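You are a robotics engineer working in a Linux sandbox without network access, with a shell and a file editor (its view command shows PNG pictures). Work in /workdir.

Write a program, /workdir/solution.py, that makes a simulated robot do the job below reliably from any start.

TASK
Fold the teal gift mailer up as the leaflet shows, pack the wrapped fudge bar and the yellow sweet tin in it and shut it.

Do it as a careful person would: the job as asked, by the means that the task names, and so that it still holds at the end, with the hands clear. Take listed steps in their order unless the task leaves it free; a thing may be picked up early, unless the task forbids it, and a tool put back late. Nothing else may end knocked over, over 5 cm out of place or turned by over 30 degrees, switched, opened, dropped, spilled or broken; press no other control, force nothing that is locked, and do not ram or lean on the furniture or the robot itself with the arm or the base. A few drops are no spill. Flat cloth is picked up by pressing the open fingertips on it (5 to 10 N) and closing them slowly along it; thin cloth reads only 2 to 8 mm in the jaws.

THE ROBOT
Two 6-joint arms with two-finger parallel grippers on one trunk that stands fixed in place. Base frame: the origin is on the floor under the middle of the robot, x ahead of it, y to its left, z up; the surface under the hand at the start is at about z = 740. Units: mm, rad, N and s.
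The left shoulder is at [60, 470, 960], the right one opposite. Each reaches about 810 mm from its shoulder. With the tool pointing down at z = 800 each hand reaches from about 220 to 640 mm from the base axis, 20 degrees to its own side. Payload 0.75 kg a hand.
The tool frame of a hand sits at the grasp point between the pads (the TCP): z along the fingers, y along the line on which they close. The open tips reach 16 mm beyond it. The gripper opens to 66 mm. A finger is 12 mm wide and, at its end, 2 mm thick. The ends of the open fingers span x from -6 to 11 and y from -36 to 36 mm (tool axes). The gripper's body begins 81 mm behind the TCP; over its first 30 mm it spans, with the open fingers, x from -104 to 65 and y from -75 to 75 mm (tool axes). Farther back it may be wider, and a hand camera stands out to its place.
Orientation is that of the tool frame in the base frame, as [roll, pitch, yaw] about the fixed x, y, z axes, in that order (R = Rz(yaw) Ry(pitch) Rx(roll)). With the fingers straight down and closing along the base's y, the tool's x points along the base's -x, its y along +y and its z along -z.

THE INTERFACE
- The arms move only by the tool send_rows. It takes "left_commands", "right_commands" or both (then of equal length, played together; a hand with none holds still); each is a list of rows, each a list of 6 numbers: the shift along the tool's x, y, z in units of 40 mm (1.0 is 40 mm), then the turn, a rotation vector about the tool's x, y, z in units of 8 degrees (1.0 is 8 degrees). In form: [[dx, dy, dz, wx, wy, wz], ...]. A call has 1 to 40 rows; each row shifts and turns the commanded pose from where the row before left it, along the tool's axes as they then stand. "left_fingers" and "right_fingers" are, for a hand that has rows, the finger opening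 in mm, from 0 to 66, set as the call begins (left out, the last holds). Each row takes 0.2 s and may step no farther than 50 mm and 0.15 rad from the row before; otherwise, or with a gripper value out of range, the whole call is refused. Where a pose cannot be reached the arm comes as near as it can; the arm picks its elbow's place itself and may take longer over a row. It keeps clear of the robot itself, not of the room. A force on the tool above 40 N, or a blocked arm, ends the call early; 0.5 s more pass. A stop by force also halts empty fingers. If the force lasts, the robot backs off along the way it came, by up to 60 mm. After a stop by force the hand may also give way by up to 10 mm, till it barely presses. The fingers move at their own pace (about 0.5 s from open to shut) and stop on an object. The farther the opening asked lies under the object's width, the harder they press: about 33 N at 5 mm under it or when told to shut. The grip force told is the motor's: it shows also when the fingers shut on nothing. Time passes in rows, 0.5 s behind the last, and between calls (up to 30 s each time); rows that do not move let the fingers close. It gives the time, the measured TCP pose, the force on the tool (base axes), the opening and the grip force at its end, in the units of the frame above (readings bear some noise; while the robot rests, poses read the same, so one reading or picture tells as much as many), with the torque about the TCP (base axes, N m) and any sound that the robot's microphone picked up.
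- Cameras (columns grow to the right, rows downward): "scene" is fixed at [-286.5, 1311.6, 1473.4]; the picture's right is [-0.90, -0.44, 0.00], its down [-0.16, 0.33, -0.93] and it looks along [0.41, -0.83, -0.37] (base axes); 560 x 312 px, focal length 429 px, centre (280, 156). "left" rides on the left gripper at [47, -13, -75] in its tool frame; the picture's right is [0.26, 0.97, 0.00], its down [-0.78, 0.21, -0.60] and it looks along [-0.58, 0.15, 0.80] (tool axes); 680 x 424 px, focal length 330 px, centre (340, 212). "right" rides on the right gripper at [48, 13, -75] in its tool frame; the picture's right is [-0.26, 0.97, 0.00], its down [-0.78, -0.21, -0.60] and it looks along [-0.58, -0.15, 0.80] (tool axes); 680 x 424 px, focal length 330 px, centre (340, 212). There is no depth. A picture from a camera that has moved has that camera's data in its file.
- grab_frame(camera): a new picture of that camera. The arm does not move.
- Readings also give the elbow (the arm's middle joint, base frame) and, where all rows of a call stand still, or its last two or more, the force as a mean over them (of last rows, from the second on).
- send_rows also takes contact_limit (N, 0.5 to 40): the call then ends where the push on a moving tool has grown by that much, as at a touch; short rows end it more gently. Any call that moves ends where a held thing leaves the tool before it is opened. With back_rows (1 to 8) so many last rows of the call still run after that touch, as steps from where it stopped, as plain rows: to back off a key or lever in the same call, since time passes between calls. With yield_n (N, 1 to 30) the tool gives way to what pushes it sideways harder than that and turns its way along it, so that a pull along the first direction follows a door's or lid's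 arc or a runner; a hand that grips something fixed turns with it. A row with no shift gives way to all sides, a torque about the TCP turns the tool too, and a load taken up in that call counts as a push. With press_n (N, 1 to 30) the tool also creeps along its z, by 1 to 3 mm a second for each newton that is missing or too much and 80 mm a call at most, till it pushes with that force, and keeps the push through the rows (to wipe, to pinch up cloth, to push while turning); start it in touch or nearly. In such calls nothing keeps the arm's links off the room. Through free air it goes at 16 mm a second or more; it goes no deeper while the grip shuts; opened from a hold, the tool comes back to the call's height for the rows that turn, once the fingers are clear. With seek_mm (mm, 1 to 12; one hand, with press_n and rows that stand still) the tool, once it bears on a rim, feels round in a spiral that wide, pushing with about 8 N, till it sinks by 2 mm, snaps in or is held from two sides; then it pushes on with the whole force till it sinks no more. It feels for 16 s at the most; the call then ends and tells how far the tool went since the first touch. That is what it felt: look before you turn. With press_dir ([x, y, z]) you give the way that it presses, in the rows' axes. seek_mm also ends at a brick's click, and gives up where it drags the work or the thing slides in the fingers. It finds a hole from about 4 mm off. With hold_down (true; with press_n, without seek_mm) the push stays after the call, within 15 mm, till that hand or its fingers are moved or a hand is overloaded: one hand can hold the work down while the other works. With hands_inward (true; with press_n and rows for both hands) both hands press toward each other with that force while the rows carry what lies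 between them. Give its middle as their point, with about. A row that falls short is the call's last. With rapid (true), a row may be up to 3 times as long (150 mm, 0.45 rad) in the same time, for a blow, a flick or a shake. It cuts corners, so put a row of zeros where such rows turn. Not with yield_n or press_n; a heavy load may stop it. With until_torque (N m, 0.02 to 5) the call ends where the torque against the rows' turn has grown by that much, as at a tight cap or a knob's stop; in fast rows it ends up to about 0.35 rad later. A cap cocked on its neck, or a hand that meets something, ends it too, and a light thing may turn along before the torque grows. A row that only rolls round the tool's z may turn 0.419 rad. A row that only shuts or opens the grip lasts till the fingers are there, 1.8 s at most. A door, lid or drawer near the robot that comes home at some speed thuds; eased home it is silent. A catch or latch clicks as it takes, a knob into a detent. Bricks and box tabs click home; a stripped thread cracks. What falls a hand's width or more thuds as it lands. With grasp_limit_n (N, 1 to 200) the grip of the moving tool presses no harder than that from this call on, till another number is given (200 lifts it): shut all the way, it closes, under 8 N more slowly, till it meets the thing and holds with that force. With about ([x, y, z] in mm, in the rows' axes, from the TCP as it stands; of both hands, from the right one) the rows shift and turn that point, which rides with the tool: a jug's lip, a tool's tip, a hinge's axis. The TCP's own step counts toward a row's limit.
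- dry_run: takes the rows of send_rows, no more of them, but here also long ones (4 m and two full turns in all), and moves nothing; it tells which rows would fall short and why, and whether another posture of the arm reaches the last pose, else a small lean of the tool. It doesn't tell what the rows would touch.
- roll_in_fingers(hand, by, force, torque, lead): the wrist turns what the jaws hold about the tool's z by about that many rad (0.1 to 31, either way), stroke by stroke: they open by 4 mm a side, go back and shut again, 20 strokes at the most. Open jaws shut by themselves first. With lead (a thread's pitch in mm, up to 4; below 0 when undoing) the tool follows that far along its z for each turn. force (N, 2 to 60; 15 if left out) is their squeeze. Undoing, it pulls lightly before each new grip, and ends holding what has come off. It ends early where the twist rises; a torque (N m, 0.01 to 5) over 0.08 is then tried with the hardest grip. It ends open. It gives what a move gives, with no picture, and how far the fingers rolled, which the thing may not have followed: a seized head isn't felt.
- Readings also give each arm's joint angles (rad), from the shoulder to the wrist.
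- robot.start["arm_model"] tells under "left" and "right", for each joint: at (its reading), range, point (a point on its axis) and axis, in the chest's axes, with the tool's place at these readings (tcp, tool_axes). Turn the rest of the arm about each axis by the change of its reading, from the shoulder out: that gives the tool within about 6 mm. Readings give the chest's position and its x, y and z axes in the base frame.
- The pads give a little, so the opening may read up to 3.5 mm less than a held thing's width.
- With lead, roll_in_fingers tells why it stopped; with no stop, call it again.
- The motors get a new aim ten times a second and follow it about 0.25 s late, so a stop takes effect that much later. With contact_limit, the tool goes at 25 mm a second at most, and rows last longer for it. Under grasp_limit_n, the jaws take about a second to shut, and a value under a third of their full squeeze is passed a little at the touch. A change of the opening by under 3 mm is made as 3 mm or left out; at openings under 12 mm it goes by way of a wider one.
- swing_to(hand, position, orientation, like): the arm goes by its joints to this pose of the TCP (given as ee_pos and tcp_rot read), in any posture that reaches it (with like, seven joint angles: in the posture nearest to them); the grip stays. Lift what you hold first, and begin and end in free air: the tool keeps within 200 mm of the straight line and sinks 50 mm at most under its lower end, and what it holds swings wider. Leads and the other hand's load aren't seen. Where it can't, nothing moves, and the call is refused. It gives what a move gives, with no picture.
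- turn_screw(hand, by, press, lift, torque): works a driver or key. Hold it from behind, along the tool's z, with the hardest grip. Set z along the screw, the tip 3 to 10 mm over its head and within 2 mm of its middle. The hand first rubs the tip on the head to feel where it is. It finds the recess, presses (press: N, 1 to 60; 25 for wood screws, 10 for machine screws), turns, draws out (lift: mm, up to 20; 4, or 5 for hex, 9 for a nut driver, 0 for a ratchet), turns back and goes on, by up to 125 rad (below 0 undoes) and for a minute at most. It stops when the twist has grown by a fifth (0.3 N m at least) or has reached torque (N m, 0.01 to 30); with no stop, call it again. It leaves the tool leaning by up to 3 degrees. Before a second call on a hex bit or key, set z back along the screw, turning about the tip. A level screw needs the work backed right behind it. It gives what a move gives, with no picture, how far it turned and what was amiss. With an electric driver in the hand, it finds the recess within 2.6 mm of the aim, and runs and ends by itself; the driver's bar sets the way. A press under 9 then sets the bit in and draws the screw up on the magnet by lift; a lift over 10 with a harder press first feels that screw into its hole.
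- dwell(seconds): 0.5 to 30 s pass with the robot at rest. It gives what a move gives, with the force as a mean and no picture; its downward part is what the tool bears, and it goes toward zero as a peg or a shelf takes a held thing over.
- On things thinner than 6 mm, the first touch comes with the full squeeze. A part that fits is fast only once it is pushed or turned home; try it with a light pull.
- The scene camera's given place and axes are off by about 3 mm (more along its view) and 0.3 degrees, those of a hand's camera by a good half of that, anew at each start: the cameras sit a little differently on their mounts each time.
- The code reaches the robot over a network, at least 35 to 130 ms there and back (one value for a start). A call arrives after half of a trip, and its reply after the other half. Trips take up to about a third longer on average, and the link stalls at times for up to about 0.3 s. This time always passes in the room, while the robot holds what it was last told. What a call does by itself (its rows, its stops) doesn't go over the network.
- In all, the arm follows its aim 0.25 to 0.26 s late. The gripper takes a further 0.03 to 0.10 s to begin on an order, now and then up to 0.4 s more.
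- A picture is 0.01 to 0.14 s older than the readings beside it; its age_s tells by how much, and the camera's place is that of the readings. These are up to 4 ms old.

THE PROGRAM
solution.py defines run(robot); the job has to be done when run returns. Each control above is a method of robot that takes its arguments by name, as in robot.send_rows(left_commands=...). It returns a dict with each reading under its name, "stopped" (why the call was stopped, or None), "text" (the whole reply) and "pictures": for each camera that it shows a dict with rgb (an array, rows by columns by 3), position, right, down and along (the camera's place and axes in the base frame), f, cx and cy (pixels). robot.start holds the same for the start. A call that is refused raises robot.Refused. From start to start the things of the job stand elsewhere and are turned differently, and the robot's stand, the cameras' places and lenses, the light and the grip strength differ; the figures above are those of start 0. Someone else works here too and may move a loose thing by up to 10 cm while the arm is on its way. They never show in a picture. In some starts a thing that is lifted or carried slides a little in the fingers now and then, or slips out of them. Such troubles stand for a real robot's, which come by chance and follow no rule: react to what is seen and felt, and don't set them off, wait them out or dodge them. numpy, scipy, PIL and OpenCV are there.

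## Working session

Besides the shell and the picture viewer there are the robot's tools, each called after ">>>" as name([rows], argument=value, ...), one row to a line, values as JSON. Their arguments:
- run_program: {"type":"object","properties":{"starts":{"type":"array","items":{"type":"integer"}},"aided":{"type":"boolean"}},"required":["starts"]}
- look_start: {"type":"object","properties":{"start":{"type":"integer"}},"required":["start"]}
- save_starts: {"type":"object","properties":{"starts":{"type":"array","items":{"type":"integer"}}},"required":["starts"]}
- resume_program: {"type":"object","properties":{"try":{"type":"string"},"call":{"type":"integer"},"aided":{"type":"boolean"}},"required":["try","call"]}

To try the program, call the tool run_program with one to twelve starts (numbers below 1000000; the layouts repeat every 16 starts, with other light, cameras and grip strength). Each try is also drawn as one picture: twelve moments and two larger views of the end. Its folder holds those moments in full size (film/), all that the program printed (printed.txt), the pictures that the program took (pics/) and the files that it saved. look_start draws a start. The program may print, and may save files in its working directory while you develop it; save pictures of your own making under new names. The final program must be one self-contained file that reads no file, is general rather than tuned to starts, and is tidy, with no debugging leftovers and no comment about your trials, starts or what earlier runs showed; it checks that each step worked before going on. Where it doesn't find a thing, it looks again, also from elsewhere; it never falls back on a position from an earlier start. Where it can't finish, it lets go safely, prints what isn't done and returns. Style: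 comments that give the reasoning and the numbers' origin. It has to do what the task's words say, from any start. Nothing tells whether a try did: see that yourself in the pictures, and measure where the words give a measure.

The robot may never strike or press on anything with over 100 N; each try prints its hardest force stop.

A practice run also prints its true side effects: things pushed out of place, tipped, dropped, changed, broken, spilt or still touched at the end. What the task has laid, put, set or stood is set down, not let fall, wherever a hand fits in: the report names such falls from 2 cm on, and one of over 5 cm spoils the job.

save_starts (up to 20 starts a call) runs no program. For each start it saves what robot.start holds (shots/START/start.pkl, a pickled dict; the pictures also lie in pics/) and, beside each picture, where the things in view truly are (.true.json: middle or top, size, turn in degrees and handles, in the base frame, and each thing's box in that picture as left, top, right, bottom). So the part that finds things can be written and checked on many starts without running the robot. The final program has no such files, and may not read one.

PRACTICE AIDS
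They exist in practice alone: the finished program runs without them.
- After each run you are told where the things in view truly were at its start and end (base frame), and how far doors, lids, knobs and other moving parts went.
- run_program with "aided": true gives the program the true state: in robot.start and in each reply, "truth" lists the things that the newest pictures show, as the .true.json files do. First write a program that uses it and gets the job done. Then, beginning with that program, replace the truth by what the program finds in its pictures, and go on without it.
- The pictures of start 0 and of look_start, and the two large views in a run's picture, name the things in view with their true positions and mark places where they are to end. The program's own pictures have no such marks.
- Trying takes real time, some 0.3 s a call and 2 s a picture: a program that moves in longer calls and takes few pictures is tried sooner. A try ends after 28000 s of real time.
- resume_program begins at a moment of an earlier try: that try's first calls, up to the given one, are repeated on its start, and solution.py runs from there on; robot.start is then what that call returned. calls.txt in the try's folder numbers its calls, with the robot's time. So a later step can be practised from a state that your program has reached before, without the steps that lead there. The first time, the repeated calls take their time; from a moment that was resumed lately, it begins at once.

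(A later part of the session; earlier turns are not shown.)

```bash
cd /workdir && wc -l src/* && cat m.sh build.py exp/all.py exp/part.py && ls runs | tail -30
```

```text
   150 src/a_base.py
   226 src/b_motion.py
   220 src/c_blank.py
   105 src/d_survey.py
   151 src/dev.py
    74 src/e_model.py
   137 src/f_route.py
   234 src/g_sight.py
   134 src/h_things.py
   340 src/k_work.py
   161 src/l_close.py
   163 src/m_job.py
  2095 total
#!/bin/bash
cd /workdir; ./build.py "$@" && python3 tools/mock.py ${ST:-13} 2>&1 | grep -a -o '!!.*\|.*Err.*\|.*Fail.*\|mock.*\|  File.*' | cut -c1-250 | awk '{k=$0; sub(/call [0-9]+/,"",k); if(k!=p) print; p=k}' | tail -30
#!/usr/bin/env python3
"""build.py exp.py [run mark]: solution.py = library + harness + experiment"""
import sys,glob,pickle,base64
src=''.join(open(f).read() for f in sorted(glob.glob('/workdir/src/[a-z]_*.py')))
state=''
if len(sys.argv)>2:
    d=glob.glob('/workdir/runs/'+sys.argv[2]+'*')[0]
    st=pickle.load(open(d+'/states.pkl','rb'))[sys.argv[3]]; state=base64.b64encode(pickle.dumps(st)).decode(); print('resume',d.split('/')[-1],st['n'])
open('/workdir/solution.py','w').write(src+open('/workdir/src/dev.py').read()+'STATE=%r\n'%state+open(sys.argv[1]).read())
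compile(open('/workdir/solution.py').read(),'s','exec')
def experiment(rig, first=0):
    job(rig, first)
    dwell(rig, 10); say(rig, 'end'); print('done', {k: round(v) for k, v in angles(rig.robot.truth).items()})
def experiment(rig, first=0):
    job(rig, first, 5)
    say(rig, 'end'); print('done', {k: round(v) for k, v in angles(rig.robot.truth).items()})
052_start0
053_start0
054_start0
055_start0
056_start0
057_start0
057_start13
057_start15
057_start3
057_start8
058_start0
059_start0
060_start0
060_start13
060_start15
060_start3
060_start5
060_start8
061_start0
061_start1
061_start10
061_start11
061_start12
061_start14
061_start2
061_start4
061_start6
061_start7
061_start8
061_start9
```

```bash
cd /workdir && cat src/k_work.py
```

```text
# ---------------------------------------------------------------- basic moves on the mailer

def leaning(azimuth, tilt, roll=0):
    """Tool axes of a hand that leans by tilt toward an azimuth.

    With roll 0 the fingers are abreast and the camera is below; with roll +-90 one lies over the other.
    """
    return rz(azimuth - 180) @ ry(-tilt) @ DOWN @ rz(roll)


def stacked(azimuth, tilt, camera=180):
    """One finger over the other, with the camera toward an azimuth. Also the lower finger's sign."""
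    roll = 90 if sind(camera - azimuth) * (leaning(0, 0, 90)[1, 0]) > 0 else -90
    return leaning(azimuth, tilt, roll), int(np.sign(leaning(0, 0, roll)[0, 1]))


def finger_at(point, R, sign, opening):
    """The pose that puts the tip of one finger (sign: its side along the tool's y) at a point."""
    return Pose(np.asarray(point, float) - R[:, 1] * sign * opening / 2, R)


def steps(first, last, size=5):
    return np.linspace(first, last, int(np.ceil(abs(last - first) / size)) + 1)


def press(rig, poses, force=12.0):
    """Come straight down on the card at {hand: pose} and lean on it."""
    rig.place({h: p.moved(UP * 8) for h, p in poses.items()}, 100, fingers={h: 0 for h in poses}, within=2)
    rig.move({h: [p, h.loaded(p, -UP * force)] for h, p in poses.items()}, 25)


def let_go(rig, hands, rise=40):
    """Take the load off first, so that the card isn't dragged."""
    rig.move({h: [h.tip(), h.tip().moved(UP * 10), h.tip().moved(UP * rise)] for h in hands}, 60)


def slide(rig, goal, spots, lean=25):
    """Drag the flat blank toward a goal with fingertips pressed on it at {hand: (x, y)}."""
    def on(hand, pose):
        return Pose(pose @ (*spots[hand], CARD), leaning(hand.side * 110, lean))

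    start = rig.box.pose
    travel(rig, {h: on(h, start).moved(UP * 60) if h in spots else parked(h) for h in rig.hands}, {h: 0 for h in spots})
    press(rig, {h: on(h, start) for h in spots}, 5)
    way = [start.toward(goal, u) for u in np.linspace(0, 1, 20)]
    rig.move({h: [h.loaded(on(h, b), 4.5 * unit(on(h, b).p - on(h, a).p) - 5 * UP) for a, b in zip(way, way[1:])] for h in spots}, 80)
    say(rig, 'slid', goal, list(spots))
    let_go(rig, list(spots), 60)
    rig.box = Mailer(goal, rig.box.angles)


def curl(rig, hand, box, name, length, along, angle=32, weight=22, squeeze=12, camera=180):
    """Bend a flat panel up: one finger stands behind its crease, the other squeezes its edge, and the hand rocks."""
    _, _, out, _ = PANELS[name]
    out = box.pose.R @ out
    azimuth = np.degrees(np.arctan2(out[1], out[0]))
    span = min(length + 7, 66)
    edge = box.pose @ (Mailer(flat(0, 0, 0)).on(name, length - 2, along) - UP * TABLE)
    foot = edge - out * span + UP * CARD
    R, outer = stacked(azimuth, 4.5, camera)
    start = finger_at(edge + out * 7, R, outer, span)

    def rocked(tilt, force):
        R = stacked(azimuth, tilt, camera)[0]
        return hand.loaded(finger_at(foot, R, -outer, span), -UP * force, foot)

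    travel(rig, {rig.other(hand): parked(rig.other(hand)), hand: start.moved(UP * 60)}, {hand: span})
    rig.place({hand: start.moved(UP * 6)}, 80)
    # The outer finger comes down on the table and nudges the blank, so it is sure to lie against the edge.
    nudge = [hand.loaded(start.moved(-out * d), -UP * 5) for d in (0, 11)]
    rig.move({hand: nudge + [hand.loaded(finger_at(edge, stacked(azimuth, 2.5, camera)[0], outer, span), -UP * weight)]}, 25)
    say(rig, 'down', box.pose, [hand])
    rig.move({hand: rocked(2, weight)}, fingers={hand: span - 12}, rest=3, grasp_limit_n=squeeze)
    width = hand.opening
    rig.move({hand: [rocked(a, weight) for a in steps(2, -angle)[1:]]}, 60, rest=3)
    say(rig, 'curled %.1f %.1f' % (width, hand.opening), box.pose, [hand])
    rig.move({hand: rocked(-angle, 9)})        # opening drives the lower finger down, so most of the load goes first
    rig.move({hand: rocked(-angle, 0)}, fingers={hand: 66}, rest=2, grasp_limit_n=200)
    let_go(rig, [hand], 50)
    say(rig, 'free', box.pose, [hand])


def sweep(box, name, keys, azimuth, opening=0, camera=180):
    """Poses that keep the lower fingertip on a panel's outer face, through (angle, radius, along, tilt) keys."""
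    poses = []
    for a, b in zip(np.array(keys, float), np.array(keys[1:], float)):
        for u in np.linspace(0, 1, int(abs(b[0] - a[0]) / 5) + 2)[1:]:
            angle, radius, along, tilt = a + (b - a) * u
            R, lower = stacked(azimuth, tilt, camera)
            poses.append(finger_at(box.folded({name: angle}).on(name, radius, along, 0 if opening else 1), R, lower, opening))
    return poses


def raise_back(rig, box):
    left, right = rig.hands
    yaw = box.pose.yaw()
    hold = Pose(box.pose @ (15, 0, CARD), stacked(-88, 38)[0])
    R, lower = stacked(88, 60)
    start = finger_at(box.pose @ (280, 10, 4.5), R, lower, 66)
    travel(rig, {right: hold.moved(UP * 60), left: start.moved(UP * 50)}, {left: 66, right: 0})
    press(rig, {right: hold}, 16)
    rig.place({left: start}, 80)
    rig.move({left: [finger_at(box.pose @ p, R, lower, 66) for p in ((266, 10, 4.5), (240, 10, 10))]}, 40)
    say(rig, 'under', box.pose, [left, right])
    keys = [(3, 186, 10, 60), (15, 188, 10, 60), (30, 190, 10, 58), (50, 192, 10, 55), (75, 194, 10, 50), (100, 195, 10, 45), (112, 195, 10, 45)]
    for a, b in zip(keys, keys[1:]):
        rig.move({left: sweep(box, "back", [a, b], 88, 66)}, 60)
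        say(rig, str(b), box.pose, [left])
    rig.dwell(10)
    rig.move({left: sweep(box, "back", [keys[-1], keys[-2], keys[-3], (45, 200, 10, 55), (40, 240, 10, 55)], 88, 66)}, 100)
    say(rig, 'off', box.pose, [left, right])
    let_go(rig, [right], 30)


def felt_angle(hand, box, name, opening, sign):
    """The angle of a panel whose outer face touches this fingertip."""
    _, crease, out, _ = PANELS[name]
    tip = hand.tip() @ (0, sign * opening / 2, 0)
    d = box.folded({name: 0}).frame(name).inv() @ tip - crease
    return np.degrees(np.arctan2(d[2], d @ out) + (CARD / 2 + (0 if opening else 1)) / np.hypot(d[2], d @ out))


def dragged(box, holder, hold):
    """The mailer, moved as far as the fingertips that press on it have given way since hold."""
    return Mailer(box.pose.moved((holder.tip().p - hold.p) * (1, 1, 0)), box.angles)


def crease_back(rig, box):
    left, right = rig.hands
    hold = Pose(box.pose @ (-50, -80, CARD), leaning(box.pose.yaw() - 146, 43, 105))
    keys = [(35, 200, -40, 70), (40, 140, -50, 70), (60, 125, -55, 70), (80, 80, -55, 65), (100, 50, -50, 55), (135, 52, -45, 45),
            (150, 70, -35, 45)]
    travel(rig, {right: hold.moved(UP * 50), left: sweep(box, "back", keys[:1] * 2, 88)[0]}, {left: 0, right: 0})
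    press(rig, {right: hold}, 20)
    hold = right.tip()
    rig.move({left: sweep(box, "back", keys, 88)}, 70)
    # From here on the folding finger pins the mailer by itself, and the lid needs the holder's room.
    box = dragged(box, right, hold)
    rig.box = box.folded({"back": 138})
    say(rig, 'pinned', box.pose, [left, right])
    let_go(rig, [right], 10)
    travel(rig, {right: parked(right)})
    down = sweep(box, "back", [(156, 72, -35, 45)] * 2, 88)[0]
    rig.move({left: left.loaded(down, -UP * 21)}, 40, rest=2)
    say(rig, 'down %.0f' % (left.tip().p[2] - down.p[2]), box.pose, [left])
    rig.dwell(2)
    rig.move({left: sweep(box, "back", [(145, 72, -35, 45), (90, 72, -40, 55), (25, 110, -50, 55)], 88)}, 80)
    say(rig, 'off', box.pose, [left, right])
    let_go(rig, [left], 60)
    say(rig, 'back', box.pose, [left])


def raise_front(rig, box):
    left, right = rig.hands
    yaw = box.pose.yaw()
    hold = Pose(box.pose @ (18, 75, CARD), leaning(yaw + 90, 40, 90))
    azimuth = -85
    R, lower = stacked(azimuth, 60)
    start = finger_at(box.pose @ (-122, 45, 4.5), R, lower, 66)
    travel(rig, {left: hold.moved(UP * 70), right: start.moved(UP * 50)}, {left: 0, right: 66})
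    press(rig, {left: hold}, 20)
    hold = left.tip()
    rig.place({right: start}, 80)
    rig.move({right: [finger_at(box.pose @ p, R, lower, 66) for p in ((-108, 45, 4.5), (-98, 45, 8))]}, 40)
    keys = [(10, 45, 45, 60), (30, 47, 45, 60), (60, 48, 45, 60), (90, 48, 45, 55), (135, 48, 45, 50)]
    for a, b in zip(keys, keys[1:]):
        say(rig, str(a), box.pose, [left, right])
        rig.move({right: sweep(box, "front", [a, b], azimuth, 66)}, 50)
    key = keys[-1]
    for _ in range(4):                        # the soft arm gives way, so the wall is pushed on till it is felt to be there
        short = 146 - felt_angle(right, dragged(box, left, hold), "front", 66, lower)
        say(rig, 'short %.0f' % short, box.pose, rig.hands)
        if short < 1.5 or key[0] >= 170:
            break
        last, key = key, (min(key[0] + short + 2, 170), *key[1:])
        rig.move({right: sweep(box, "front", [last, key], azimuth, 66)}, 40, rest=1)
    rig.dwell(2)
    rig.move({right: sweep(box, "front", [key, (90, 50, 45, 50), (50, 70, 45, 50)], azimuth, 66)}, 80)
    let_go(rig, [left, right], 70)
    say(rig, 'front', box.pose, [right])


def front_grip(hand, box, lean=32, along=38, depth=30):
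    """The pose that pinches the standing front wall from above, leaning to the hand's own side."""
    wall = box.frame("front")
    # On the flat blank the fingers would lie level, pointing at the crease.
    R = wall.R @ ry(-90) @ rz(90 * hand.side) @ DOWN @ ry(lean)
    return Pose(box.on("front", HEIGHT - depth, hand.side * along, -CARD / 2), R)


def take_front(rig, hand, box):
    grip = front_grip(hand, box.folded({'front': 88}), 32 if abs(box.pose.yaw()) < 30 else 12)
    above = grip.moved(-grip.R[:, 2] * 60)
    travel(rig, {hand: above}, {hand: 34})
    rig.place({hand: grip}, 80)
    rig.grip({hand: 0}, 4)
    say(rig, 'gripped %.1f' % hand.opening, box.pose, [hand])
    if not grips_card(hand):
        raise Failed("the front wall is not in the fingers")
    hand.holds = grip


def grips_card(hand):
    """One or two layers of card read 1.8 to 5.5 mm."""
    return 0.9 < hand.opening < 7


def grips_front(hand, box):
    """Whether the hand still has the front wall, about where it took it."""
    return grips_card(hand) and front_grip(hand, box).gap(hand.tip())[0] < 22


def drop_front(rig, hand):
    rig.move({hand: hand.holds}, 30)
    rig.grip({hand: 30}, 3)
    rig.move({hand: hand.goal().moved(-hand.goal().R[:, 2] * 60)}, 100, free=True)
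    hand.holds = None


def carry_box(rig, hand, box, goal):
    grip = box.pose.inv() @ hand.holds
    hand.holds = goal @ grip
    rig.move({hand: [box.pose.toward(goal, u).moved(UP * 2) @ grip for u in np.linspace(0, 1, 12)] + [hand.holds]}, 100, rest=1)
    box.pose = goal
    say(rig, 'carried', box.pose, [hand])


def fold_ear(rig, hand, box, wall, goal=158):
    name, back = (wall + " ear", hand.side), 1 if wall == "back" else -1

    def path(*keys):
        poses = []
        for angle in steps(*keys):
            radius, height, tilt, azimuth = (np.interp(angle, (-42, 0, 90, 150), v) for v in (
                (50, 38, 37, 37), (29, 26, 17, 14), (58, 58, 52, 50), (92, 95, 100, 90 + 18 * back)))
            poses += sweep(box, name, [(angle, radius, back * (WALL + height), tilt)] * 2, box.pose.yaw() + hand.side * azimuth, 0, 0)
        return poses

    start = path(-42, -42)[0]
    travel(rig, {hand: start.moved(-start.R[:, 2] * 35)}, {hand: 0})
    rig.place({hand: start}, 80)
    keys = (-42, 10, 60, 100, goal)
    for a, b in zip(keys, keys[1:]):
        rig.move({hand: path(a, b)}, 50)
        say(rig, str(b), box.pose, [hand])
    away = path(goal, 60)
    rig.move({hand: away + [away[-1].moved(-start.R[:, 2] * 50)]}, 80)
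    say(rig, 'ear', box.pose, rig.hands)


def raise_side(rig, hand, box):
    holder, side = rig.other(hand), hand.side
    grip, azimuth = holder.holds, box.pose.yaw() + side * 90
    R, lower = stacked(azimuth, 60, 0)
    start = finger_at(box.pose @ (0, side * 232, 5), R, lower, 66)
    travel(rig, {hand: start.moved(UP * 40)}, {hand: 66})
    rig.place({hand: start}, 60)
    edge = box.pose @ Pose((0, -side * SIDE, 0), np.eye(3))
    rig.move({holder: edge @ Pose((0, 0, 1), rx(side * 5)) @ edge.inv() @ grip}, 40)
    say(rig, 'lifted', box.pose, rig.hands)
    rig.move({hand: [finger_at(box.pose @ (0, side * y, z), R, lower, 66) for y, z in ((210, 5), (190, 9))]}, 40)
    say(rig, 'under', box.pose, rig.hands)
    rig.move({holder: [grip, holder.loaded(grip, -UP * 14)]}, 30)
    keys = [(5, 102, 0, 60), (30, 104, 0, 60), (60, 106, 0, 60), (90, 106, 0, 60), (115, 106, 0, 60)]
    for a, b in zip(keys, keys[1:]):
        say(rig, str(a[0]), box.pose, [hand])
        rig.move({hand: sweep(box, ("outer", side), [a, b], azimuth, 66, 0)}, 60)
    say(rig, 'up', box.pose, [hand])
    rig.move({hand: sweep(box, ("outer", side), [keys[-1], (60, 112, 0, 60), (45, 160, 0, 60)], azimuth, 66, 0)}, 80)
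    say(rig, 'side', box.pose, [hand])


def over_side(hand, box, y, z, tilt, opening):
    """Fingers astride a side wall, the inner one at (y, z)."""
    R, outer = stacked(box.pose.yaw() + hand.side * 90, tilt, 0)
    return finger_at(box.pose @ (-2, hand.side * y, z), R @ ry(7), -outer, opening)


def roll_side(rig, hand, box):
    holder = rig.other(hand)
    rig.move({holder: holder.loaded(holder.holds, -UP * 14)}, 30)
    if box.angles["top", hand.side] + box.angles["inner", hand.side] < 60:
        keys = (190, 80, 15), (140, 96, 19), (100, 104, 24), (70, 100, 26), (48, 84, 28), (42, 68, 28)
    else:                                     # rolled before and sprung out: the outer finger stands the wall up first
        keys = (130, 85, 55), (100, 86, 50), (72, 90, 45), (52, 84, 40), (44, 68, 30)
    travel(rig, {hand: over_side(hand, box, *keys[0], 55)}, {hand: 55})
    rig.move({hand: [over_side(hand, box, *key, 55) for key in keys[1:]]}, 70)
    for key in (42, 46, 15, 50), (50, 30, 0, 40), (61, 32, 0, 29), (71, 36, 0, 19):
        rig.move({hand: over_side(hand, box, *key)}, 50, {hand: key[3]})
        say(rig, str(key), box.pose, [hand])


def lock_side(rig, hand, box):
    def tilted(pose, tilt, y, z):
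        pivot = box.pose @ Pose((0, hand.side * y, z), np.eye(3))
        return pivot @ Pose((0, 0, 0), rx(hand.side * tilt)) @ pivot.inv() @ pose

    heard = rig.clicks
    for _ in range(8):
        rig.move({hand: over_side(hand, box, 80, 38, 0, 10)}, 50, {hand: 16}, rest=1)
        rig.grip({hand: 0}, 3)
        grip = hand.tip()
        say(rig, 'pinched %.1f' % hand.opening, box.pose, [hand])
        if hand.opening > 10:
            rig.move({hand: tilted(grip, -14, 90, 38).moved(UP * 3)}, 40, rest=2)
            say(rig, 'lifted %.1f' % hand.opening, box.pose, [hand])
            rig.move({hand: grip}, 40, rest=1)
            say(rig, 'level %.1f' % hand.opening, box.pose, [hand])
        rig.move({hand: hand.loaded(tilted(grip, 18, 90, 62), -UP * 14)}, 40, rest=2)
        say(rig, 'tilted', box.pose, [hand])
        rig.move({hand: tilted(grip, 18, 90, 62)}, 30)
        if rig.clicks > heard:
            break
    rig.move({hand: [over_side(hand, box, 70, z, 0, 30) for z in (45, 85)]}, 80, {hand: 30})
    say(rig, 'open', box.pose, [hand])


def press_top(rig, hand, box):
    on = Pose(box.pose @ (-2, hand.side * 82.5, 66), box.pose.R @ ry(-20) @ rz(hand.side * 90) @ DOWN)
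    travel(rig, {hand: on.moved(UP * 30)}, {hand: 0})
    press(rig, {hand: on}, 20)
    say(rig, 'pressed', box.pose, [hand])
    let_go(rig, [hand])
    say(rig, 'off', box.pose, [hand])


def stand_back(rig, hand, box, goal=97):
    """Bring back wall and lid upright with the pad of an open finger, reaching in behind the wing."""
    def pose(angle):
        R = leaning(box.pose.yaw() + hand.side * 90, 70)
        return finger_at(box.folded({"back": angle}).on("lid", 65, hand.side * 66), R, hand.side, 66)

    start = pose(box.angles["back"] - 14)
    travel(rig, {hand: start.moved(-start.R[:, 2] * 85)}, {hand: 66})
    rig.move({hand: [start] + [pose(a) for a in steps(box.angles["back"] - 14, goal)]}, 70, rest=1)
    say(rig, 'stood', box.pose, [hand])
    rig.move({hand: [pose(70), pose(70).moved(-start.R[:, 2] * 85)]}, 90)
    say(rig, 'off', box.pose, [hand])
```

```bash
cd /workdir && cat src/m_job.py src/l_close.py
```

```text
# ---------------------------------------------------------------- the job

def until(rig, what, actions, hand, expected, good, tries=4):
    """Do a step's actions and look at the outcome with a hand's camera, till the panels' angles are good."""
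    if skipped(rig, what): return
    for _ in range(tries):
        note('==', what)
        attempt(rig, lambda: [action() for action in actions])
        if good(inspect(rig, hand, expected)):
            mark(rig, what)
            return
    raise Failed(what + " did not work")


def both(name, angle):
    return {(name, side): angle for side in (1, -1)}


def stands_at(box, goal, shift, turn):
    return box.pose.gap(goal)[0] < shift and np.degrees(box.pose.gap(goal)[1]) < turn


def to_site(rig, shift=10, turn=5):
    """Slide the blank to where both hands reach it, its lid to the left."""
    left, right = rig.hands
    site = flat(412, -46, 76)
    for _ in range(10):
        yaw, flat_yet = rig.box.pose.yaw(), rig.box.angles["back"] < 15
        if stands_at(rig.box, site, shift, turn if flat_yet else 180):
            return
        if rig.box.pose.gap(site)[0] > 45 or not flat_yet:
            attempt(rig, lambda: slide(rig, flat(410, -40, yaw), {right: (30 if flat_yet else -10, 0)}, 15))
        elif yaw < 0:                         # in two goes, so that each hand stays on its own side
            attempt(rig, lambda: slide(rig, flat(412, -55, 30), {left: (0, 150), right: (0, -150)}))
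        else:
            attempt(rig, lambda: slide(rig, site, {left: (90, 110), right: (-90, -110)}))
        inspect(rig, right)
    raise Failed("the blank could not be brought to its place")


def hold_at(rig, hand, goal):
    """Hold the mailer by its front wall and carry it to a goal, unless it is held there already."""
    other = rig.other(hand)
    for _ in range(5):
        for holder in rig.hands:
            if holder.holds and not (holder is hand and grips_front(hand, rig.box)):
                drop_front(rig, holder)
        if hand.holds and stands_at(rig.box, goal, 25, 8):
            return
        if not hand.holds:
            inspect(rig, hand)
            attempt(rig, lambda: take_front(rig, hand, rig.box))
        if hand.holds:
            travel(rig, {other: parked(other)})
            attempt(rig, lambda: carry_box(rig, hand, rig.box, goal))
            inspect(rig, other)
    raise Failed("the mailer could not be held by its front wall")


def raise_walls(rig):
    """Leaflet step 2. A flat panel is first bent up a little, so that a finger gets under it."""
    left, right = rig.hands
    if not skipped(rig, "bending the tuck flap"):
        inspect(rig, right)
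        to_site(rig)

    def at_site():
        to_site(rig, 32, 10)

    until(rig, "bending the tuck flap", [at_site, lambda: curl(rig, left, rig.box, "tuck", 54.3, 0)],
          left, {"tuck": 15}, lambda a: a["tuck"] > 9)
    until(rig, "raising the back wall", [at_site, lambda: raise_back(rig, rig.box)],
          right, {"back": 52, "lid": 1}, lambda a: a["back"] > 35)
    until(rig, "bending the front wall", [at_site, lambda: curl(rig, right, rig.box, "front", 52, 0, 27)],
          right, {"front": 12}, lambda a: a["front"] > 7)
    until(rig, "creasing the back wall", [at_site, lambda: crease_back(rig, rig.box)],
          right, {"back": 86, "lid": 1, **both("back ear", -14)}, lambda a: a["back"] > 81)
    until(rig, "raising the front wall", [lambda: to_site(rig, 60), lambda: raise_front(rig, rig.box)],
          right, {"front": 84, **both("front ear", -13)}, lambda a: a["front"] > 75)


def fold_ears(rig):
    """Leaflet step 3."""
    for hand, place in (rig.left, flat(405, -20, 0)), (rig.right, flat(411, 92, 0)):
        for wall in ("front", "back"):
            ear = (wall + " ear", hand.side)
            until(rig, "folding the %s %s" % (hand.name, ear[0]),
                  [lambda: hold_at(rig, rig.other(hand), place), lambda: fold_ear(rig, hand, rig.box, wall)],
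                  hand, {ear: 80}, lambda a: a[ear] > 72)
    until(rig, "standing the back wall", [lambda: stand_back(rig, rig.right, rig.box)], rig.right, {"back": 85, "lid": 1}, lambda a: a["back"] > 77)


def fold_side(rig, hand, raising, rolling):
    """Leaflet steps 4 and 5 for one side, with the mailer at the places where the hand reaches best."""
    holder = rig.other(hand)
    outer, top, inner, *ears = ((name, hand.side) for name in ("outer", "top", "inner", "front ear", "back ear"))
    until(rig, "raising the %s wall" % hand.name, [lambda: hold_at(rig, holder, raising), lambda: raise_side(rig, hand, rig.box)],
          hand, {outer: 45, top: 14, inner: 2}, lambda a: a[outer] > 35)
    locked = {outer: 90, top: 87, inner: 93, "front": 89, "back": 89}
    until(rig, "locking the %s wall" % hand.name,
          [lambda: hold_at(rig, holder, rolling), lambda: roll_side(rig, hand, rig.box), lambda: lock_side(rig, hand, rig.box),
           lambda: press_top(rig, hand, rig.box.folded(locked))],
          hand, locked, lambda a: a[outer] > 83 and a[top] + a[inner] > 160)
    rig.box = rig.box.folded({**locked, **dict.fromkeys(ears, 89)})       # the ears are out of sight now


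def pack_things(rig):
    """The lid is bent back out of the hand's way; the tin goes to the back, the bar in front of it."""
    left, right = rig.hands
    until(rig, "opening the lid", [lambda: hold_at(rig, right, flat(368, 95, -6)), lambda: open_lid(rig, left, rig.box)],
          left, {"lid": -27}, lambda a: a["lid"] < -20)
    drop_front(rig, right)
    inspect(rig, left)
    for name, how in ("tin", (4, -24, 20, 1)), ("fudge", (-4, 11, -9, 4, 11)):
        for _ in range(6):
            attempt(rig, lambda: pack(rig, name, *how))
            inspect(rig, left)
            if on_floor(rig.box, find_thing(rig, name)):
                break
        else:
            raise Failed("the %s could not be packed" % name)


def shut_lid(rig):
    """Leaflet steps 6 and 7."""
    left, right = rig.hands

    def lid_in_right_hand():
        if not (right.holds and grips_card(right)):
            drop_lid(rig, [hand for hand in rig.hands if hand.holds], rig.box)
            inspect(rig, right)
            take_lid(rig, right, rig.box)
            inspect(rig, left, {"lid": 2})

    def wings():
        fold_wing(rig, left, rig.box)
        drop_lid(rig, [right], rig.box)
        inspect(rig, right, {("wing", 1): 172})
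        fold_wing(rig, right, rig.box)
        drop_lid(rig, [left, right], rig.box)

    until(rig, "folding the tuck flap", [lid_in_right_hand, lambda: fold_tuck(rig, left, rig.box)], left, {"tuck": 75}, lambda a: a["tuck"] > 60)
    until(rig, "folding the wings", [lid_in_right_hand, wings], left, {("wing", 1): 103, ("wing", -1): 91, "lid": -5},
          lambda a: min(a["wing", 1], a["wing", -1]) > 80)
    until(rig, "shutting the lid", [lambda: rig.box.angles["lid"] > 70 or shut(rig, left, rig.box), lambda: press_lid(rig, left, rig.box.folded({"lid": 90, "tuck": 90}))],
          left, {"lid": 91, "tuck": 88}, lambda a: a["lid"] > 86)


def job(rig, first=0, last=99):
    left, right = rig.hands
    stages = [lambda: clear_table(rig), lambda: raise_walls(rig), lambda: fold_ears(rig),
              lambda: fold_side(rig, right, flat(411, 92, 0), flat(390, 0, 0)),
              lambda: fold_side(rig, left, flat(400, -20, 0), flat(400, -20, 0)),
              lambda: pack_things(rig), lambda: shut_lid(rig)]
    if not first:
        rig.box = Mailer(survey(rig))
        gauge(rig, rig.box.pose)
    for i in range(first, min(last + 1, len(stages))):
        mark(rig, str(i), first=i)
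        stages[i]()
    travel(rig, {hand: parked(hand) for hand in rig.hands if not hand.holds})


# ---------------------------------------------------------------- packing and shutting

def across(hand, box, pitch, tilt):
    """Tool axes with the jaws across the lid's crease, pitched to the front and tilted to the hand's own side."""
    return box.pose.R @ ry(-pitch) @ rz(90 * hand.side) @ DOWN @ ry(tilt)


def from_side(hand, box, name, radius, along, tilt=90, off=-CARD / 2):
    """Fingers astride the lid or the tuck flap, reaching in from the hand's side."""
    pitch = box.angles["back"] - 90 + box.angles["lid"] + (box.angles["tuck"] if name == "tuck" else 0)
    return Pose(box.on(name, radius, hand.side * along, off), across(hand, box, pitch, tilt))


def open_lid(rig, hand, box, goal=-65):
    def pose(angle):
        return from_side(hand, box.folded({"lid": angle}), "lid", 80, 62, 75)

    travel(rig, {hand: backed(pose(0), 85)}, {hand: 50})
    rig.move({hand: pose(0)}, 100, free=True)
    rig.move({hand: [pose(a) for a in steps(0, goal)]}, 80, {hand: 10}, rest=1)
    say(rig, 'bent', box.pose, rig.hands)
    rest = pose(0.6 * goal + 4)
    rig.move({hand: [pose(a) for a in steps(goal, 0.6 * goal + 4)] + [backed(rest, 85)]}, 90, {hand: 50})
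    say(rig, 'off', box.pose, rig.hands)


def pack(rig, name, edge, y, lean, gap, along=0):
    hand, width, grip = rig.left, THINGS[name][1], Pose((-along, 0, 6), DOWN)
    box = rig.box
    if not pick(rig, name, [grip]):
        return
    goal = box.pose @ Pose((edge, y, CARD + gap), ry(-lean)) @ Pose((np.sign(lean) * width / 2, 0, 0), rz(-90)) @ grip
    over = goal.moved(UP * 76 - box.pose.R[:, 0] * 10)
    rig.move({hand: [hand.goal().moved(UP * 76), over]}, 120, free=True)
    rig.place({hand: goal.moved(UP * 66)}, 80)
    say(rig, 'over %.1f' % hand.opening, box.pose, [hand])
    if not holding(hand, name):
        return release(rig, hand, 66)
    rig.move({hand: goal}, 50, rest=1)
    say(rig, 'in', box.pose, [hand])
    things(rig, box)
    loose = goal.moved(-box.pose.R[:, 0] * np.sign(lean) * 2)
    rig.move({hand: loose}, 20, {hand: width + 8}, rest=2, grasp_limit_n=200)
    rig.move({hand: [loose.moved(UP * 30 - box.pose.R[:, 0] * lean / 4), loose.moved(UP * 100 - box.pose.R[:, 0] * 15)]}, 60)
    say(rig, 'out', box.pose, [hand])
    things(rig, box)
    rig.things[name] = goal @ grip.inv()


def fold_tuck(rig, hand, box, goal=145):
    def pose(tuck):
        return from_side(hand, box.folded({"tuck": tuck}), "tuck", 36, 52, 78)

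    tuck = box.angles["tuck"]
    travel(rig, {hand: backed(pose(tuck), 95)}, {hand: 50})
    rig.place({hand: pose(tuck)}, 100, within=2)
    rig.grip({hand: 0}, 3)
    say(rig, 'pinched %.1f' % hand.opening, box.pose, [hand])
    if not grips_card(hand):
        raise Failed("the tuck flap is not in the fingers")
    keys = [tuck, 50, 90, 120, goal]
    for a, b in zip(keys, keys[1:]):
        rig.move({hand: [pose(k) for k in steps(a, b)]}, 100)
        say(rig, str(b), box.pose, [hand])
    rest = 0.6 * goal - 4
    rig.move({hand: [pose(a) for a in steps(goal, rest)]}, 120)
    rig.move({hand: [pose(rest), backed(pose(rest), 95)]}, 80, {hand: 30})
    say(rig, 'off', box.pose, [hand])


def at_wing(hand, box, out, ahead=34.4):
    """Open jaws at the lid's side edge, the front fingertip so far outside the wing's crease and ahead of the lid."""
    return from_side(hand, box, "lid", 58, 76.7 + out, 75, 33 - ahead)


def take_lid(rig, hand, box):
    travel(rig, {hand: at_wing(hand, box, 68)}, {hand: 66})
    rig.place({hand: at_wing(hand, box, -25)}, 100, within=2)
    rig.grip({hand: 0}, 4)
    say(rig, 'lid held %.1f' % hand.opening, box.pose, [hand])
    if not grips_card(hand):
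        raise Failed("the lid is not in the fingers")
    rig.move({hand: [at_wing(hand, box.folded({"lid": a}), -25) for a in steps(box.angles["lid"], 2)]}, 60, rest=1)
    hand.holds = hand.goal()
    say(rig, 'upright', box.pose, [hand])


def drop_lid(rig, hands, box):
    if hands:
        rig.grip({h: 66 for h in hands}, 2)
        rig.move({h: at_wing(h, box, 68) for h in hands}, 100)
    for hand in hands:
        hand.holds = None
    say(rig, 'dropped', box.pose, hands)


def fold_wing(rig, hand, box, opening=0):
    travel(rig, {hand: at_wing(hand, box, 68, -22)}, {hand: 66})
    rig.place({hand: at_wing(hand, box, 36, -22)}, 80, within=2)
    for a, b in (-15, 30), (30, 60), (60, 95), (95, 125):
        rig.move({hand: [at_wing(hand, box, 39 * cosd(t), 39 * sind(t) + 3) for t in steps(a, b)]}, 60)
        say(rig, str(b), box.pose, [hand])
    rig.move({hand: at_wing(hand, box, -25)}, 30, {hand: opening}, rest=4)
    say(rig, 'pinched %.1f' % hand.opening, box.pose, [hand])
    if not grips_card(hand):
        raise Failed("the wing is not in the fingers")
    hand.holds = hand.goal()


def shut(rig, hand, box):
    holder = rig.other(hand)

    def axes(lid, pitch):
        return across(hand, box, pitch, np.interp(lid, (0, 55), (40, 0))) @ rz(180)

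    def astride(lid, tuck, on_tuck=33, on_lid=38):
        m = box.folded({"lid": lid, "tuck": tuck})
        front, back = m.on("tuck", on_tuck, hand.side * 15), m.on("lid", 103.5 - on_lid, hand.side * 15)
        span = box.pose.R.T @ (back - front)
        return Pose((front + back) / 2, axes(lid, np.degrees(np.arctan2(span[2], span[0])))), np.linalg.norm(span)

    def on_lid(lid, radius, pitch, opening=66):
        return finger_at(box.folded({"lid": lid}).on("lid", radius, hand.side * 15), axes(lid, pitch), hand.side, opening)

    hold = Pose(box.pose @ (0, holder.side * 86, 67), across(holder, box, 0, 55))
    lid = box.angles["lid"]
    angles = np.linspace(min(lid - 8, 25), 35, 4)
    keys = np.c_[angles, np.interp(angles, (0, 17, 35), (88, 82, 66)), np.interp(angles, (0, 17, 35), (-38, -35, -18))]
    travel(rig, {holder: hold.moved(UP * 40), hand: backed(on_lid(*keys[0]), 70)}, {holder: 0, hand: 66})
    press(rig, {holder: hold}, 16)
    rig.place({hand: on_lid(*keys[0])}, 80, within=2)
    for a, b in zip(keys, keys[1:]):
        rig.move({hand: [on_lid(*k) for k in np.linspace(a, b, 4)]}, 50)
        say(rig, str(b), box.pose, [hand])
    pose, opening = astride(37, 114)
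    rig.move({hand: pose}, 60, {hand: opening}, rest=2)
    say(rig, 'astride', box.pose, [hand])
    for a, b in (37, 55), (55, 63), (63, 72), (72, 77):
        rig.move({hand: [astride(t, 114, *np.array([np.interp(t, (63, 77), v) for v in ((33, 20), (38, 46))]))[0] for t in steps(a, b)]}, 50, rest=1)
        say(rig, str(b), box.pose, [hand])
    keys = [(77, 58, 12), (79, 62, -3), (84, 66, -8), (90, 66, -10)]
    for a, b in zip(keys, keys[1:]):
        rig.move({hand: [on_lid(*k, 48) for k in np.linspace(a, b, 4)[1:]]}, 50, {hand: 48}, rest=1)
        say(rig, str(b), box.pose, [hand])
    rig.move({hand: hand.loaded(on_lid(91, 66, -10, 48), -UP * 10)}, 30, rest=2)
    say(rig, 'pressed', box.pose, [hand])
    let_go(rig, [hand], 30)
    say(rig, 'off', box.pose, [hand])
    let_go(rig, [holder], 70)


def press_lid(rig, hand, box):
    """Press the lid's front edge down, so that the tuck flap is all the way in."""
    home = Pose(box.folded({"lid": 90}).on("lid", 92, 0), across(hand, box, 0, 0) @ rz(180))
    travel(rig, {rig.other(hand): parked(rig.other(hand)), hand: home.moved(UP * 45)}, {hand: 0})
    rig.move({hand: [home, hand.loaded(home, -UP * 14)]}, 30, rest=2)
    say(rig, 'home', box.pose, [hand])
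    let_go(rig, [hand], 70)
    say(rig, 'shut', box.pose, [hand])
```

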